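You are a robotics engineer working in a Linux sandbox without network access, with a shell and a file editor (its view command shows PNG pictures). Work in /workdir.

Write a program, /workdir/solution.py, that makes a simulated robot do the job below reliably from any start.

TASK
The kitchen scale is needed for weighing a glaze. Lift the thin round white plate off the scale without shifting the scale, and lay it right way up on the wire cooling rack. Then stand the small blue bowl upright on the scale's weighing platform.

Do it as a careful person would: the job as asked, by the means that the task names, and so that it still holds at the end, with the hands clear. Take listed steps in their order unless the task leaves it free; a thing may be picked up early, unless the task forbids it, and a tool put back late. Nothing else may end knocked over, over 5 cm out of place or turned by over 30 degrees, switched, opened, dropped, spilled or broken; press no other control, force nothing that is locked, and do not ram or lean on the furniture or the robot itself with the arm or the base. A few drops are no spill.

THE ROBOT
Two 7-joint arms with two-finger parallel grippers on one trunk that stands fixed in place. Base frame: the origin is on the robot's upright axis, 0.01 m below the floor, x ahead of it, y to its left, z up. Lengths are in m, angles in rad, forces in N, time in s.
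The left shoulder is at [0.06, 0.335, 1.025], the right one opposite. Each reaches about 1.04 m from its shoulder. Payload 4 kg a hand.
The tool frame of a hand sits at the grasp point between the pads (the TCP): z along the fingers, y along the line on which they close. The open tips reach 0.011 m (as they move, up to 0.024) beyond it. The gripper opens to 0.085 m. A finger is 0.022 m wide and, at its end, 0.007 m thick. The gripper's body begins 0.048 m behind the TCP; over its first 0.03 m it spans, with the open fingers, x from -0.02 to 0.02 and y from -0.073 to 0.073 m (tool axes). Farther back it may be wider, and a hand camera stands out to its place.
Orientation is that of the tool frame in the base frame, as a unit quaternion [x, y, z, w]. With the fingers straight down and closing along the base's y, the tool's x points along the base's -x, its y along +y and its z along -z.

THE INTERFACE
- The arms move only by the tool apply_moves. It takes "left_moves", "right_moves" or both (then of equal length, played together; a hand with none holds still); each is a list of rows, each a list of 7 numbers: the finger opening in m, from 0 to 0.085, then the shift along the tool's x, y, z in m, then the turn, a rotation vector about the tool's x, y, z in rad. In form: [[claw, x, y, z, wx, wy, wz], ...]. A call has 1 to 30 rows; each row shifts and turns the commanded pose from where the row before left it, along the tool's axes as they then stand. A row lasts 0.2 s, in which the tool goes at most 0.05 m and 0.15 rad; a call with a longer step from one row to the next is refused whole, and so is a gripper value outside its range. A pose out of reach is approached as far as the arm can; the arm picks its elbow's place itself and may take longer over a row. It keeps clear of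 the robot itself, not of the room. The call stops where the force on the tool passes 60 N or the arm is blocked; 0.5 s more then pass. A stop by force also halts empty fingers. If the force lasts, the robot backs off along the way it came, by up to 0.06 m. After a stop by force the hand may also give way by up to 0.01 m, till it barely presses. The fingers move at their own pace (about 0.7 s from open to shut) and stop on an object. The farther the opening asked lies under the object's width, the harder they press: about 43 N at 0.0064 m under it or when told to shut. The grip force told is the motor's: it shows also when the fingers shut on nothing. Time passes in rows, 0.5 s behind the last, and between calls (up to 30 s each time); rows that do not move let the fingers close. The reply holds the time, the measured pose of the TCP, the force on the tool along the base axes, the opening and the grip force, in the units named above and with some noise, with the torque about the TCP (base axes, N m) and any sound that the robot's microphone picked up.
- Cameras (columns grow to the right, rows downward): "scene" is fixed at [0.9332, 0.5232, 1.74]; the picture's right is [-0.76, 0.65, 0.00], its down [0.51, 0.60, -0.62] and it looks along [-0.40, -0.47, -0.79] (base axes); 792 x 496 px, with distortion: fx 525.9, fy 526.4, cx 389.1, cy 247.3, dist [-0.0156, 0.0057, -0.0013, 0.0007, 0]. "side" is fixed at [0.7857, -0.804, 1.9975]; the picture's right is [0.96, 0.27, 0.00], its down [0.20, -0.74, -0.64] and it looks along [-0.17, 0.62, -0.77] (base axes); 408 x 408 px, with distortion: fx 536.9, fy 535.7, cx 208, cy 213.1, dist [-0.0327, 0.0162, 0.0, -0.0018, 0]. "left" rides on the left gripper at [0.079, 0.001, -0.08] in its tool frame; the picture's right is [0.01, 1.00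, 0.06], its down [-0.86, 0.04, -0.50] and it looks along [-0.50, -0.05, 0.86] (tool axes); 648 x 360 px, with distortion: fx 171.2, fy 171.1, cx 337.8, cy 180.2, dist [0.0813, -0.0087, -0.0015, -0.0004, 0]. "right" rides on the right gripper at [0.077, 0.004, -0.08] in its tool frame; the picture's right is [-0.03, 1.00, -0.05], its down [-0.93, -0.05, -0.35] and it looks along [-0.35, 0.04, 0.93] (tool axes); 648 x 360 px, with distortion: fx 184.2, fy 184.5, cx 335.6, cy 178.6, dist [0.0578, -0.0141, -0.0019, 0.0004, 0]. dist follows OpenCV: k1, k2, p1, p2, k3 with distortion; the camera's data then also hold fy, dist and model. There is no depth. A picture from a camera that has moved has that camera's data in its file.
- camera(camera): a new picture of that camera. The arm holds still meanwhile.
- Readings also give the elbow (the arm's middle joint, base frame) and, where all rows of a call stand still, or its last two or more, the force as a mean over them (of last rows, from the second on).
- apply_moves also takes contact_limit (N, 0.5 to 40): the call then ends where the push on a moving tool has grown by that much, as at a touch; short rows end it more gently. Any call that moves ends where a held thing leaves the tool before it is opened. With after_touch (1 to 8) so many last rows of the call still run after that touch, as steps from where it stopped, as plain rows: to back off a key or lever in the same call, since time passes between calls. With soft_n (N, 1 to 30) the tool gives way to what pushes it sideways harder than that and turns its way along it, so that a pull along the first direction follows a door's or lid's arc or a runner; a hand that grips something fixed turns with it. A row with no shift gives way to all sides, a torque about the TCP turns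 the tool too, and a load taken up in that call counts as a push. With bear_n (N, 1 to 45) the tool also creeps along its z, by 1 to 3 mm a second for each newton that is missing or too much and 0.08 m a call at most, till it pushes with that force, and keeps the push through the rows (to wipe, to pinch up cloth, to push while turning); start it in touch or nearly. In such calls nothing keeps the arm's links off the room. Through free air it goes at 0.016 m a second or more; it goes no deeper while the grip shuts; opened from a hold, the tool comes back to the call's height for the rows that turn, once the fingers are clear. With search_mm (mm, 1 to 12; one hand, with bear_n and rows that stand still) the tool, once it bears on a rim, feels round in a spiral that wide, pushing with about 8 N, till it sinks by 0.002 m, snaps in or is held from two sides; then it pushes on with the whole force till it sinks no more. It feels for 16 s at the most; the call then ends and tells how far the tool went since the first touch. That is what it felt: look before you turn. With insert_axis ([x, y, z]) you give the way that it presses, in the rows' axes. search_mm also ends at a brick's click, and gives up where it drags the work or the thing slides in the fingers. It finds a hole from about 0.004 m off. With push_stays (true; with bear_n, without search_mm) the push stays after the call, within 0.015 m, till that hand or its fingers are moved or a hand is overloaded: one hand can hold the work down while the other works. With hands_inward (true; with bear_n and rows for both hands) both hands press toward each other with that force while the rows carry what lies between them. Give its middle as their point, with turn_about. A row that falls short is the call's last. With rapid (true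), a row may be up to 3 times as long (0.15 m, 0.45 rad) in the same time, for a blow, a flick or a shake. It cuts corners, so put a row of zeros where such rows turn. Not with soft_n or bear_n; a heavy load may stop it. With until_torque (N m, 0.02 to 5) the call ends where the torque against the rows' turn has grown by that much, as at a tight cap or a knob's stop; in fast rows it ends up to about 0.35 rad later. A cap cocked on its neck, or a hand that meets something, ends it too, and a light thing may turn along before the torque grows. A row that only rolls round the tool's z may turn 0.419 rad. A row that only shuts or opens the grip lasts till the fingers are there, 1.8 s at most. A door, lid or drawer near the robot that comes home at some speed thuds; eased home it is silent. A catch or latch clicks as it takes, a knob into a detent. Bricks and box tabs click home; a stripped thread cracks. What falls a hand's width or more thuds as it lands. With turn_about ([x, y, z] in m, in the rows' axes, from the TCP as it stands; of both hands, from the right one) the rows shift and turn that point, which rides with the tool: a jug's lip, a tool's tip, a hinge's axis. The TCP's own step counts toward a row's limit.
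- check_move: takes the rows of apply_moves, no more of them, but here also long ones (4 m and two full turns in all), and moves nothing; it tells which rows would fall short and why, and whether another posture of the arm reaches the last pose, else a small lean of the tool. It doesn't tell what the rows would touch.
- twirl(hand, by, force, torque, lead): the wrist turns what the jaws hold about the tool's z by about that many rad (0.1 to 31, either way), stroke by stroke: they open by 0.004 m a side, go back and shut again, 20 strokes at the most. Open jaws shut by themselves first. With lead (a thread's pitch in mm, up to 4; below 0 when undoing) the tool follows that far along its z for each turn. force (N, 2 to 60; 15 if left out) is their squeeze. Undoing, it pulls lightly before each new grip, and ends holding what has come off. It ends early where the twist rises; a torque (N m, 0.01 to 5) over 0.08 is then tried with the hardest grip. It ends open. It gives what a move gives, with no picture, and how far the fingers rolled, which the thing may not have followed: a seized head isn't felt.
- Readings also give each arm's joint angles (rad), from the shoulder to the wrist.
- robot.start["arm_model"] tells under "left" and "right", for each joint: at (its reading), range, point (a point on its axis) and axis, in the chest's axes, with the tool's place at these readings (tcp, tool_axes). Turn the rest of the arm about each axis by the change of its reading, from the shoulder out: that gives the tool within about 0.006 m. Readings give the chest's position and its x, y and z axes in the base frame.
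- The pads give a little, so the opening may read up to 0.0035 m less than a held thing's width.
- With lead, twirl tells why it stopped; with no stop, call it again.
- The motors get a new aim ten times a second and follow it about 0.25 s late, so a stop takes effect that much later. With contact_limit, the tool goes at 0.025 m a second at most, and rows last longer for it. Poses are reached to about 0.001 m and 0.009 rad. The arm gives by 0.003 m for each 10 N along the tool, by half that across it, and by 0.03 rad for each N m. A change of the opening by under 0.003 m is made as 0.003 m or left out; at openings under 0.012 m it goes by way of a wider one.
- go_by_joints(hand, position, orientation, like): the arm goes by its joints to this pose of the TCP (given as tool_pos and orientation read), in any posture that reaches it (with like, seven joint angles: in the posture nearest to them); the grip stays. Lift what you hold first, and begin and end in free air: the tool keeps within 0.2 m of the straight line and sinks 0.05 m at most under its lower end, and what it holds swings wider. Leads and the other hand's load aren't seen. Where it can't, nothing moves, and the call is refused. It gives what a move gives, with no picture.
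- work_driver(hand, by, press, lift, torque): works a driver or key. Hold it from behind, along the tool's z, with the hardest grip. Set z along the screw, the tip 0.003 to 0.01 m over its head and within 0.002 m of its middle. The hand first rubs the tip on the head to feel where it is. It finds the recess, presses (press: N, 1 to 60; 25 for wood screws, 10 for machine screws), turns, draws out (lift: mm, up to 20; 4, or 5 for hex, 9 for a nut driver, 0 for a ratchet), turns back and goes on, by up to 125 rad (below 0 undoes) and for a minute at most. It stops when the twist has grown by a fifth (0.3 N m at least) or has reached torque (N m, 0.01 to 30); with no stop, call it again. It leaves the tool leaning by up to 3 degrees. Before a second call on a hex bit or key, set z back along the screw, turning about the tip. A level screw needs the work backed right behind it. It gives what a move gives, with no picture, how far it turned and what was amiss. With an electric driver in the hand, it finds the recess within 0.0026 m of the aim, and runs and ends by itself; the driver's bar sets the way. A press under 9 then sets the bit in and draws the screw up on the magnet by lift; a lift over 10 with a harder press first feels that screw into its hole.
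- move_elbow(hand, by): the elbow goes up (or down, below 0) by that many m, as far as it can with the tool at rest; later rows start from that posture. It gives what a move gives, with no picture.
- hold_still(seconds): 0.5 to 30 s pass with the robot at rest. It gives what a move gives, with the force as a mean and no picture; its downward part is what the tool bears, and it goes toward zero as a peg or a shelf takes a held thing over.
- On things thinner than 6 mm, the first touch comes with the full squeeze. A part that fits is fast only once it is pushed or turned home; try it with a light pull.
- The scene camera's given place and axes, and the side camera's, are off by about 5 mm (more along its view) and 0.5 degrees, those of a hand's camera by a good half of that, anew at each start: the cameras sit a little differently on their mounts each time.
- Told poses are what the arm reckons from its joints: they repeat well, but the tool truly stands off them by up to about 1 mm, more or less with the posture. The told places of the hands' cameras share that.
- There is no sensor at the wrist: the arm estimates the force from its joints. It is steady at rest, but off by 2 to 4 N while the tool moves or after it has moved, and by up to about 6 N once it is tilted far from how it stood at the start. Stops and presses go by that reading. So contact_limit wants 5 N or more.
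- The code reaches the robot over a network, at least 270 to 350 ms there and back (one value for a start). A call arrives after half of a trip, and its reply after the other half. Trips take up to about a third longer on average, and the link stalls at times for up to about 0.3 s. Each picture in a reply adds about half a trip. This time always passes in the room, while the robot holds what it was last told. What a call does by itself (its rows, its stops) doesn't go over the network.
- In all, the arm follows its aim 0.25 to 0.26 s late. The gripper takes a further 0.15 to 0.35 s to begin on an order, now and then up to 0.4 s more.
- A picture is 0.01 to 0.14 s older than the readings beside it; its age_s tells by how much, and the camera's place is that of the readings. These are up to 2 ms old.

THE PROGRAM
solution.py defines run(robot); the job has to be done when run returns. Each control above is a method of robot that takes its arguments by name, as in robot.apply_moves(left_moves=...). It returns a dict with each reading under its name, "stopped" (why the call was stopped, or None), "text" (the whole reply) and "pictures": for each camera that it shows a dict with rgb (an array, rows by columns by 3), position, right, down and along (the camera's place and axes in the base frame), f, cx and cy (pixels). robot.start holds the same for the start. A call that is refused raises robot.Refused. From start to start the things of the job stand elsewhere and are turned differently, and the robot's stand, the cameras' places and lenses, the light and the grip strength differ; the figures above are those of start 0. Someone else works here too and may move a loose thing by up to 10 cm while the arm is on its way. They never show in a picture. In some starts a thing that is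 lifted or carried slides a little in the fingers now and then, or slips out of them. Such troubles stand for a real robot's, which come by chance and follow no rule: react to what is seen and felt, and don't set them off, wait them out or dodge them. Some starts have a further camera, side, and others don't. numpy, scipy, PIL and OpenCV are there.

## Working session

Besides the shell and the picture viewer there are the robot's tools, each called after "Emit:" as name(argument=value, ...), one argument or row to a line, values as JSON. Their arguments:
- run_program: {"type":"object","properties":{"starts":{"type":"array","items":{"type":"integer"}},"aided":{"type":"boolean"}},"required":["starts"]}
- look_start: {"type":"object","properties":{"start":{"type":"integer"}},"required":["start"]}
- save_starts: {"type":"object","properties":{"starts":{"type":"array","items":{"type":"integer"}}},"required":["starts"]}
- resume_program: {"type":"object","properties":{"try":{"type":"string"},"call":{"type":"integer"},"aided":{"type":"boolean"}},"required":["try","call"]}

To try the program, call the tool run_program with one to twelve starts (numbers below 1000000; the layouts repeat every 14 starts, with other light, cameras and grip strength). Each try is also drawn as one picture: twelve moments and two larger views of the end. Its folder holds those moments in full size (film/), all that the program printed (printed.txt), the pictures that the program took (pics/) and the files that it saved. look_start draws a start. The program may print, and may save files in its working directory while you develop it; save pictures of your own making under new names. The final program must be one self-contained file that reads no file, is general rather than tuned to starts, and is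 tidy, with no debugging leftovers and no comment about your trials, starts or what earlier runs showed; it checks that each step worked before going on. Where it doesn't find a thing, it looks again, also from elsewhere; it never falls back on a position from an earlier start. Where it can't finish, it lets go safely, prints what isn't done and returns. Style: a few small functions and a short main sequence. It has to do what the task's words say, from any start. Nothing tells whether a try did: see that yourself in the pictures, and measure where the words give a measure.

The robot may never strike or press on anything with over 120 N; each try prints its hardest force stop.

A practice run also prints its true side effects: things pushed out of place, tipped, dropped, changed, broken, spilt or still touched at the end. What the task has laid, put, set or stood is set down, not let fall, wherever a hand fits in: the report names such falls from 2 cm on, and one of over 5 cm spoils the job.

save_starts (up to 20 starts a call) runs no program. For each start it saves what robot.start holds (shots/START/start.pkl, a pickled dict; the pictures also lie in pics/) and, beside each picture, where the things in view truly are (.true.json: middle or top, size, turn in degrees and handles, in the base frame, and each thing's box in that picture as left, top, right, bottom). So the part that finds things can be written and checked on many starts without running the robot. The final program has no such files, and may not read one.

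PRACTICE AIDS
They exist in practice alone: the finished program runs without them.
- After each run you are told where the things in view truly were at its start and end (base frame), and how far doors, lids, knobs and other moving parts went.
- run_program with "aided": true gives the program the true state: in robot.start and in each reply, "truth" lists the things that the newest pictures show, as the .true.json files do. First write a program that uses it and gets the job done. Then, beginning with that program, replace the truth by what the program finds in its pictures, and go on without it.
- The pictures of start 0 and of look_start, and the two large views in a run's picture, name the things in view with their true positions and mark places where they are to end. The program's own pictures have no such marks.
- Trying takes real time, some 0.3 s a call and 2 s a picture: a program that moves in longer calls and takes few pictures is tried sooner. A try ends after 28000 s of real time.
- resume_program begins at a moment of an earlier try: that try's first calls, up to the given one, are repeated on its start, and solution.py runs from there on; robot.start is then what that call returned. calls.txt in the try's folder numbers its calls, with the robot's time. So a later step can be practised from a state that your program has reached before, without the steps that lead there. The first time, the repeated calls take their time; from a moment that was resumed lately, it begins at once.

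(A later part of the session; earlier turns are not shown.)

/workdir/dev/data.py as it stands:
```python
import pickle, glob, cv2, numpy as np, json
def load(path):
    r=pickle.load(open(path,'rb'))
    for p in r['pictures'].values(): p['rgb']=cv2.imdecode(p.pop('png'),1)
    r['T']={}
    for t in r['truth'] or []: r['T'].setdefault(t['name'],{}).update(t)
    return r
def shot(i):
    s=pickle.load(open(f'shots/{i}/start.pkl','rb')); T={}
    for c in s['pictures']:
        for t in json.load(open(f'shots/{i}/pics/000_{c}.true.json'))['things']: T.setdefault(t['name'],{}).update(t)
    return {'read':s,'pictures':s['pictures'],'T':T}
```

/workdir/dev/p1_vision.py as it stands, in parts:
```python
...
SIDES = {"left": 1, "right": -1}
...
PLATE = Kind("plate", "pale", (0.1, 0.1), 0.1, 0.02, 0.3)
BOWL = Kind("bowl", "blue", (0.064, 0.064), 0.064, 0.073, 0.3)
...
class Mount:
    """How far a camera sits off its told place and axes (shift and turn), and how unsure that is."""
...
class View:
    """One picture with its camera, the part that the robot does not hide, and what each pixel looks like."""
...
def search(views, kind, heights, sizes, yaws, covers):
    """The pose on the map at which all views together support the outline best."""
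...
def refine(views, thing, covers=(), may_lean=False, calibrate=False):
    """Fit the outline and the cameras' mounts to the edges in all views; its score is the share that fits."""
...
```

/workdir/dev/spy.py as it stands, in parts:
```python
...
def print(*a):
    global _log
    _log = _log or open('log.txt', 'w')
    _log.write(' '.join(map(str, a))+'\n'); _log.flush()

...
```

```bash
cd /workdir && cat > dev/t4.py <<'EOF'
import sys,time,glob; sys.path.insert(0,'dev')
from p1_vision import *; from data import *
np.set_printoptions(precision=1,suppress=True,linewidth=200)
def err(t,T):
    c=np.array(T['centre']); c[2]=T['foot_top_z'][1]
    return f"{(t.centre-c)*1000} s{t.size:.3f} "+('' if t.kind.is_round else f"y{(np.degrees(t.yaw)-T['yaw']+90)%180-90:.0f} ")+f"({t.score:.2f})"
for i in (12,2,4,6,9,10,11,3):
    recs=[load(f) for f in sorted(glob.glob(f'runs/009_start{i}/rec_*.pkl'))]
    M={c:Mount(c in SIDES) for c in recs[0]['pictures']}
    T={}
    for r in recs: T.update(r['T'])
    V=[{c:View(p,M[c],r['read']) for c,p in r['pictures'].items()} for r in recs]
    fixed=[v for c,v in V[0].items() if c not in SIDES]
    al=lambda ks:[v for k in ks for v in V[k].values()]
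    t0=time.time()
    p0=refine(al([0]),search(al([0]),PLATE,np.arange(0.89,0.99,0.012),(0.96,1,1.04),[0],[]))
    b0=refine(al([0]),search(al([0]),BOWL,[p0.centre[2]+0.035],(0.96,1,1.04),[0],[]))
    print(i,'sizes',T['side plate']['size'],T['small bowl']['size'], list(M))
    print('  start P',err(p0,T['side plate']),' B',err(b0,T['small bowl']))
    bn=refine(al([4]),b0)
    b1=refine(al([1,2,3])+[V[0]['left']],b0,calibrate=True)
    b2=refine(al([4]),b1)
    print('  bowl near raw',err(bn,T['small bowl']),'cal',err(b1,T['small bowl']),'near',err(b2,T['small bowl']), M['left'].offset*1000)
    pn=refine(al([8]),p0)
    p1=refine(al([6,7,8])+[V[0]['right']],p0,calibrate=True)
    p2=refine(al([8]),p1); p3=refine(al([9]),p1)
    print('  plate hover raw',err(pn,T['side plate']),'cal',err(p1,T['side plate']),'hover',err(p2,T['side plate']),'near',err(p3,T['side plate']), M['right'].offset*1000, f'{time.time()-t0:.1f}s')
EOF
python3 dev/t4.py
```

```text
12 sizes [0.2, 0.197, 0.02] [0.128, 0.128, 0.073] ['scene', 'right', 'left', 'side']
  start P [ 1.9  0.9 -2.7] s0.996 (0.94)  B [-0.9 -2.1  0.2] s0.972 (0.94)
  bowl near raw [  3.1   6.3 -12.2] s0.999 (0.94) cal [ 1.1  0.6 -2.9] s1.000 (0.93) near [-0.2  0.5 -2.1] s1.000 (0.93) [-0.8 -0.5 12.1 -0.7  2.9 -3. ]
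  plate hover raw [ 5.7 -1.3 -0.9] s1.000 (0.95) cal [ 0.5 -0.2  1.2] s0.994 (0.95) hover [ 1.6 -0.3  0.4] s1.000 (0.95) near [ 1.7 -0.1  1. ] s1.000 (0.99) [ 1.  -0.3  4.3 -4.1 -4.9  4.8] 3.6s
2 sizes [0.2, 0.197, 0.02] [0.128, 0.128, 0.073] ['scene', 'right', 'left', 'side']
  start P [ 0.3 -3.1 -3.7] s0.998 (0.92)  B [-5.7 -7.2 -0.2] s0.984 (0.94)
  bowl near raw [-6.4 -2.2  2. ] s1.000 (0.58) cal [ 1.3  0.1 -1.2] s1.001 (0.98) near [ 0.8 -0.1 -1.3] s1.000 (0.85) [-0.9 -1.1  4.6  4.3 -2.2  1.6]
  plate hover raw [ 2.9  0.5 -3.7] s1.000 (0.98) cal [ 0.3 -0.8 -0.2] s0.997 (0.95) hover [ 1.  -1.  -0.8] s1.000 (0.96) near [ 1.7 -0.9 -0.8] s1.000 (0.96) [-1.1 -1.9  2.   2.7 -3.9 -1.6] 3.5s
4 sizes [0.2, 0.197, 0.02] [0.128, 0.128, 0.073] ['scene', 'right', 'left', 'side']
  start P [ 1.7 -2.4 -4.7] s1.001 (0.85)  B [-5.6 -7.9  2.9] s0.977 (0.98)
  bowl near raw [ 2.  -2.4  2.4] s1.000 (0.94) cal [-2.1 -1.1 -1.2] s0.987 (0.88) near [-1.  -0.7 -2.3] s1.000 (0.94) [-3.4 -0.6 -4.3  3.3 -0.9  0. ]
  plate hover raw [ 1.9  1.9 -0.9] s1.000 (0.94) cal [-0.8 -0.3  0.7] s0.995 (0.92) hover [-0.  -0.7  0. ] s1.000 (0.92) near [ 0.6 -0.3  0.6] s1.000 (0.92) [ 0.1 -1.1  1.3  8.  -0.2  1.8] 3.6s
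6 sizes [0.2, 0.197, 0.02] [0.128, 0.128, 0.073] ['scene', 'right', 'left', 'side']
  start P [ 1.4 -1.6  0.6] s0.997 (0.93)  B [-3.4 -2.4 -5.6] s0.977 (0.92)
  bowl near raw [ 3.4  3.1 -1.7] s1.000 (0.98) cal [-1.7  0.3 -0.4] s0.978 (0.72) near [-0.1  1.  -2.4] s1.000 (0.95) [-3.6  0.9  1.   1.5 -2.6 -5.6]
  plate hover raw [ 1.7 -3.4 -0.3] s1.000 (0.93) cal [-0.3 -0.9  1.4] s0.995 (0.93) hover [ 0.8 -1.   0.5] s1.000 (0.94) near [ 1.  -1.2  1.3] s1.000 (0.99) [-0.6  1.4  1.5 -3.5 -0.9 -1.1] 3.5s
9 sizes [0.2, 0.197, 0.02] [0.128, 0.128, 0.073] ['scene', 'right', 'left', 'side']
  start P [ 0.1 -0.7  0.4] s0.995 (0.92)  B [-1.  -1.7  2.6] s0.971 (0.92)
  bowl near raw [ 2.2 -3.4  0.6] s1.000 (0.86) cal [-0.4  0.5  1.2] s0.980 (0.87) near [ 2.7  2.2 -0.2] s1.000 (0.85) [-1.6 -2.5  0.6  1.7  0.  -0.8]
  plate hover raw [-1.6 -0.4  1.1] s1.000 (0.93) cal [0.5 0.4 0.2] s0.999 (0.92) hover [ 0.6  0.1 -0.2] s1.000 (0.93) near [1.2 0.3 0.3] s1.000 (0.89) [ 0.8  2.1 -2.1 -0.2 -1.3 -1.9] 3.1s
10 sizes [0.2, 0.197, 0.02] [0.128, 0.128, 0.073] ['scene', 'right', 'left', 'side']
  start P [ 0.4 -1.1  3.4] s0.997 (0.97)  B [-1.7  0.8  4.1] s0.973 (0.91)
  bowl near raw [ 1.2 -0.8  0. ] s1.000 (0.91) cal [-0.2 -0.7 -1.7] s0.983 (0.96) near [ 1.1 -0.6 -2.9] s1.000 (0.92) [-0.8  0.7 -2.2 -1.7 -0.6 -3.7]
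  plate hover raw [ 2.2 -0.4  3.3] s1.000 (0.98) cal [ 1.3 -0.4  0.6] s1.000 (0.95) hover [ 1.  -0.3  0.8] s1.000 (0.95) near [ 0.3 -0.   1.3] s1.000 (0.98) [ 2.3 -0.5  0.3 -1.1  4.5  3.3] 2.8s
11 sizes [0.2, 0.197, 0.02] [0.128, 0.128, 0.073] ['scene', 'right', 'left', 'side']
  start P [ 1.5 -1.2 -0.8] s0.995 (0.93)  B [-2.9 -3.6 -0.2] s0.971 (0.90)
  bowl near raw [ 2.5  0.4 -0.2] s1.000 (1.00) cal [-0.2 -0.3  0.2] s0.996 (0.94) near [ 0.5  0.5 -1. ] s1.000 (1.00) [-1.3  0.5  0.7 -0.1 -7.  -0.9]
  plate hover raw [ 1.7  1.7 -2.5] s1.000 (0.93) cal [ 0.2  0.3 -0.3] s0.996 (0.91) hover [ 1.2 -0.1 -1.3] s1.000 (0.95) near [ 1.2 -0.  -0.9] s1.000 (0.96) [-0.2 -1.5 -0.2 -0.4 -3.5 -0.4] 2.9s
3 sizes [0.2, 0.197, 0.02] [0.128, 0.128, 0.073] ['scene', 'right', 'left', 'side']
  start P [ 3.7  1.7 -2.4] s0.997 (0.92)  B [0.9 3.1 0.1] s0.970 (0.94)
  bowl near raw [ 1.3  4.1 -5.9] s1.000 (0.98) cal [ 0.3  1.  -2.1] s0.982 (0.94) near [ 1.1  0.6 -6. ] s1.000 (0.95) [-0.6  3.9  0.8  4.7  5.4 -5.1]
  plate hover raw [-0.8  2.1  1.9] s1.001 (0.97) cal [ 0.9  0.  -0.1] s0.997 (0.94) hover [ 1.5 -0.4 -0.6] s1.000 (0.96) near [ 1.  -0.4 -0.4] s1.000 (0.96) [ 0.8 -0.6 -4.2 -0.2  0.1  0.3] 2.9s
```

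```bash
cd /workdir && cat dev/aided.py; echo ------; cat dev/exp3.py; ls runs | tr '\n' ' '
```

```text
UP=np.array([0,0,1.])
def wrap(a): return (a+np.pi)%(2*np.pi)-np.pi
def rim(robot,name):
    t=robot.truth[name]; c=np.array(t['centre']); c[2]+=t['size'][2]/2; return c
def snap(robot,*cams):
    for c in cams:
        if c in robot.start['pictures']: robot.camera(camera=c)
def run(robot):
    robot=Spy(robot)
    L, R = Arm(robot,'left'), Arm(robot,'right')
    down=tool_axes(0,np.pi/2,-1)
    k=np.array(robot.truth['cooling rack']['centre']) if 'cooling rack' in robot.truth else np.array([0.7,-0.3,0.91])
    c=rim(robot,'side plate')
    R.go(([k[0]-0.08,k[1]+0.02,c[2]+0.27],tool_axes(0,np.radians(75),-1)))
    snap(robot,'right')
    for attempt in range(3):
        c=rim(robot,'side plate')
        h=wrap(np.radians(robot.truth['kitchen scale']['yaw']+180)) if 'kitchen scale' in robot.truth else 0
        u=np.array([np.cos(h),np.sin(h),0])
        dip=32 if attempt==0 else 37
        Q=tool_axes(h,np.radians(dip))
        L.go((c-0.13*u+0.12*UP,Q),claw=0.022); snap(robot,'left')
        c=rim(robot,'side plate')
        L.go((c-0.135*u+0.03*UP,Q)); snap(robot,'left')
        if np.linalg.norm(c-rim(robot,'side plate'))>0.005: print('MOVED'); continue
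        tcp=c-0.1*u-0.002*UP+Q.apply([0,-0.007,-0.005])
        L.go((tcp-0.03*u,Q),(tcp,Q),contact_limit=6)
        r=L.grip(0,2)
        r=L.go((L.p+0.03*UP,tool_axes(h,np.radians(28))),step=0.008)
        snap(robot,'left')
        if r['stopped'] or r['left_grip_width']<0.002: print('LOST'); L.go((L.p-0.04*u+0.05*UP,None),claw=0.022); continue
        k=np.array(robot.truth['cooling rack']['centre'])
        h2=np.radians(-30); u2=np.array([np.cos(h2),np.sin(h2),0])
        p=k-0.1*u2; p[2]=k[2]+0.009+0.025+0.03
        r=L.go((p,tool_axes(h2,np.radians(28))),step=0.02)
        snap(robot,'left','right','scene','side')
        if r['stopped'] or r['left_grip_width']<0.002: print('LOST'); L.go((L.p-0.04*u+0.05*UP,None),claw=0.022); continue
        k=np.array(robot.truth['cooling rack']['centre']); p[:2]=(k-0.1*u2)[:2]
        L.go((p,tool_axes(h2,np.radians(35))),step=0.02)
        L.go((p-0.04*UP,None),step=0.002,contact_limit=9)
        L.grip(0.016,2)
        L.go((L.p-0.04*u2+0.016*UP,None),step=0.008)
        L.go((L.p+0.12*UP,None)); snap(robot,'left','right','scene','side')
        break
    for attempt in range(3):
        b=rim(robot,'small bowl'); h=np.arctan2(b[1]-0.335,b[0]-0.06); u=np.array([np.cos(h),np.sin(h),0])
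        Q=tool_axes(h,np.radians(75))
        L.go((L.p*[1,1,0]+(b[2]+0.15)*UP,None),(b-0.09*u+0.15*UP,Q),claw=0.035); snap(robot,'left')
        if attempt==0:
            s=np.array(robot.truth['kitchen scale']['centre'])
            R.go((s+[-0.05,-0.25,0.2],Rot.from_rotvec([0.5,0,0])*tool_axes(0,np.radians(80),-1))); snap(robot,'right','scene','side')
        b=rim(robot,'small bowl')
        L.go((b-0.075*u+0.06*UP,Q)); snap(robot,'left')
        if np.linalg.norm(b-rim(robot,'small bowl'))>0.005: print('MOVED'); continue
        tcp=b-0.062*u+Q.apply([0,0,0.003])
        L.go((tcp,Q),contact_limit=6)
        L.grip(0,2)
        r=L.go((L.p+0.045*UP,None),step=0.01); snap(robot,'left')
        if r['stopped'] or r['left_grip_width']<0.002: print('LOST'); L.grip(0.035); continue
        t=robot.truth['kitchen scale']; a=np.radians(t['yaw']); s=np.array(t['centre'])+0.018*np.array([-np.sin(a),np.cos(a),0.5])
        h2=np.arctan2(s[1]-0.335,s[0]-0.06); u2=np.array([np.cos(h2),np.sin(h2),0])
        p=s-0.061*u2; p[2]=s[2]+0.07+0.027
        r=L.go((p,tool_axes(h2,np.radians(75))),step=0.02)
        snap(robot,'left','right','scene','side')
        if r['stopped'] or r['left_grip_width']<0.002: print('LOST'); L.grip(0.035); continue
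        L.go((p-0.04*UP,None),step=0.002,contact_limit=6)
        L.grip(0.03,2)
        L.go((L.p+L.R.apply([0,0,-0.14]),None),step=0.02); snap(robot,'left','right','scene','side')
        break
------

UP=np.array([0,0,1.])
def wrap(a): return (a+np.pi)%(2*np.pi)-np.pi
def rim(robot,name):
    robot.camera(camera='right'); t=robot.now[name]; c=np.array(t['centre']); c[2]+=t['size'][2]/2; return c
def run(robot):
    robot=Spy(robot)
    L, R = Arm(robot,'left'), Arm(robot,'right')
    def held():
        t=robot.now['side plate']; print('HELD',R.R.inv().apply(np.array(t['centre'])-R.p).round(4),t['tilt'],R.last['right_grip_width'],R.last['right_gripper_force'])
    T=lambda h,d: tool_axes(h,np.radians(d),-1)
    def tip(corner,Q,w): return corner-Q.apply([0,-w/2-0.007,0.0235])
    L.go(([0.5,0.33,1.2],tool_axes(0,np.radians(75),1)))
    h=wrap(np.radians(robot.truth['side plate']['yaw']+180))
    u=np.array([np.cos(h),np.sin(h),0]); v=np.cross(UP,u)
    Q=T(h,29)
    c=rim(robot,'side plate'); steep=45 if c[1]<-0.1 else 35
    R.take(robot.go_by_joints(hand='right',position=list(c-0.13*u+0.12*UP),orientation=list(Q.as_quat()),like=[0.3,0.8,-0.9,1.9,2.0,1.3,-0.7]))
    tcp=c-0.1*u+0.001*UP+Q.apply([0,0,0.015-0.0235])
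    R.go((tcp-0.035*u+0.01*UP,Q),claw=0.024); rim(robot,'side plate')
    R.go((tcp,Q),step=0.004)
    R.grip(0,2)
    R.go((tcp+0.004*UP,None),(tcp+0.004*UP-0.022*u,None),(tcp-0.022*u,None),step=0.003)
    R.grip(0.018,2)
    c=rim(robot,'side plate')
    tcp=c-0.1*u+0.001*UP+Q.apply([0,0.001,0.028-0.0235])
    R.go((tcp,Q),step=0.003)
    r=R.grip(0,2)
    R.go((R.p+0.028*UP,T(h,25)),step=0.005); held()
    k=np.array(robot.truth['cooling rack']['centre'])+0.009*UP
    h=np.radians(-30); u=np.array([np.cos(h),np.sin(h),0])
    R.go((k-0.093*u+0.046*UP,T(h,25)),step=0.015,turn=0.04); held()
    R.go((k-0.093*u+0.04*UP,T(h,33)),turn=0.03)
    R.go((k-0.093*u+0.005*UP,None),step=0.002,contact_limit=9)
    print('touch', R.p[2]-k[2])
    R.go((R.p+0.008*UP,None),step=0.003)
    R.grip(0.02,2)
    corner=R.p+R.R.apply([0,-0.017,0.0235]); print('corner',corner-k, 'steep',steep)
    R.go((tip(corner-0.006*u,T(h,steep),0.02),T(h,steep)),turn=0.04)
    R.go((R.p-0.02*u,None),step=0.004)
    R.go((R.p-0.03*u,None),step=0.004)
    print('==== flat regrasp')
    c=rim(robot,'side plate')
    corner=c-(0.1-0.012)*u+(-0.02+0.001)*UP
    R.go((tip(corner-0.03*u,T(h,33),0.02),T(h,33)),(tip(corner,T(h,33),0.02),None),step=0.004)
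    R.go((R.p+R.R.apply([0,-0.003,0]),None),claw=0.013,step=0.0007)
    R.grip(0,2)
    R.go((R.p+0.025*UP,T(h,27)),step=0.004); held()
    p=R.p.copy()
    R.go((p+[0,0.05,0],None),(p,None),step=0.008); held()
002_start0 003_start0 004_start0 004_start1 005_start10 005_start11 005_start12 005_start13 005_start2 005_start3 005_start4 005_start5 005_start6 005_start7 005_start8 005_start9 006_start9 007_start9 008_start5 008_start9 009_start10 009_start11 009_start12 009_start2 009_start3 009_start4 009_start6 009_start9 
```

```bash
cd /workdir && python3 - <<'EOF'
import sys; sys.path.insert(0,'dev')
from data import *
for i in range(14):
    T=shot(i)['T']
    s=f"{i:2d} "
    for n,t in T.items():
        if 'centre' in t and 'button' not in n: s+=f"{n.split()[-1]}({t['centre'][0]:.2f},{t['centre'][1]:.2f},{t.get('yaw',0):.0f}) "
    print(s, list(shot(i)['pictures']))
print({n:t.get('size') for n,t in T.items()})
ims=[cv2.resize(shot(i)['pictures']['scene']['rgb'][:,:,::-1],(528,330)) for i in range(12)]
cv2.imwrite('dbg/all_scene.png',np.vstack([np.hstack(ims[k:k+3]) for k in range(0,12,3)]))
EOF
```

```text
 0 plate(0.65,0.04,166) rack(0.66,-0.25,-178) bowl(0.61,0.32,-50) scale(0.66,0.05,166)  ['scene', 'right', 'left', 'side']
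 1 plate(0.73,0.03,-169) bowl(0.61,0.31,170)  ['scene', 'right', 'left', 'side']
 2 plate(0.68,0.01,-175) rack(0.74,-0.25,-163) bowl(0.64,0.38,102) scale(0.68,0.03,-175) whisk(0.76,0.30,-124)  ['scene', 'right', 'left', 'side']
 3 plate(0.76,0.06,171) rack(0.76,-0.29,154) bowl(0.58,0.30,169) scale(0.77,0.07,171)  ['scene', 'right', 'left', 'side']
 4 plate(0.68,0.08,-170) rack(0.73,-0.22,-2) bowl(0.53,0.47,16) scale(0.68,0.10,-170)  ['scene', 'right', 'left', 'side']
 5 plate(0.65,-0.01,-177) rack(0.64,-0.33,-15) bowl(0.51,0.43,-129) scale(0.65,0.01,-177)  ['scene', 'right', 'left', 'side']
 6 plate(0.63,0.07,-160) rack(0.72,-0.25,-7) bowl(0.46,0.46,103) scale(0.63,0.08,-160)  ['scene', 'right', 'left', 'side']
 7 plate(0.69,-0.02,176) bowl(0.70,0.36,-60)  ['scene', 'right', 'left', 'side']
 8 plate(0.70,-0.01,170) bowl(0.70,0.30,-142) scale(0.70,0.00,170)  ['scene', 'right', 'left', 'side']
 9 plate(0.65,-0.13,166) rack(0.58,-0.36,173) bowl(0.68,0.30,-115) scale(0.65,-0.11,166)  ['scene', 'right', 'left', 'side']
10 plate(0.79,-0.02,175) rack(0.74,-0.32,-178) bowl(0.66,0.28,104)  ['scene', 'right', 'left', 'side']
11 plate(0.70,-0.06,174) rack(0.64,-0.28,173) bowl(0.64,0.16,-180) scale(0.70,-0.04,174)  ['scene', 'right', 'left', 'side']
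12 plate(0.69,0.09,-160) bowl(0.52,0.34,22) scale(0.68,0.10,-160)  ['scene', 'right', 'left', 'side']
13 plate(0.70,-0.01,-171) bowl(0.56,0.32,39) scale(0.70,0.01,-171) whisk(0.78,0.28,-128)  ['scene', 'right', 'left', 'side']
{'side plate': [0.2, 0.197, 0.02], 'cooling rack': [0.38, 0.24], 'small bowl': [0.128, 0.128, 0.073], 'kitchen scale pan': [0.146, 0.14], 'kitchen scale tare button': None, 'kitchen scale': [0.17, 0.22, 0.018], 'whisk': [0.289, 0.056, 0.053]}
```

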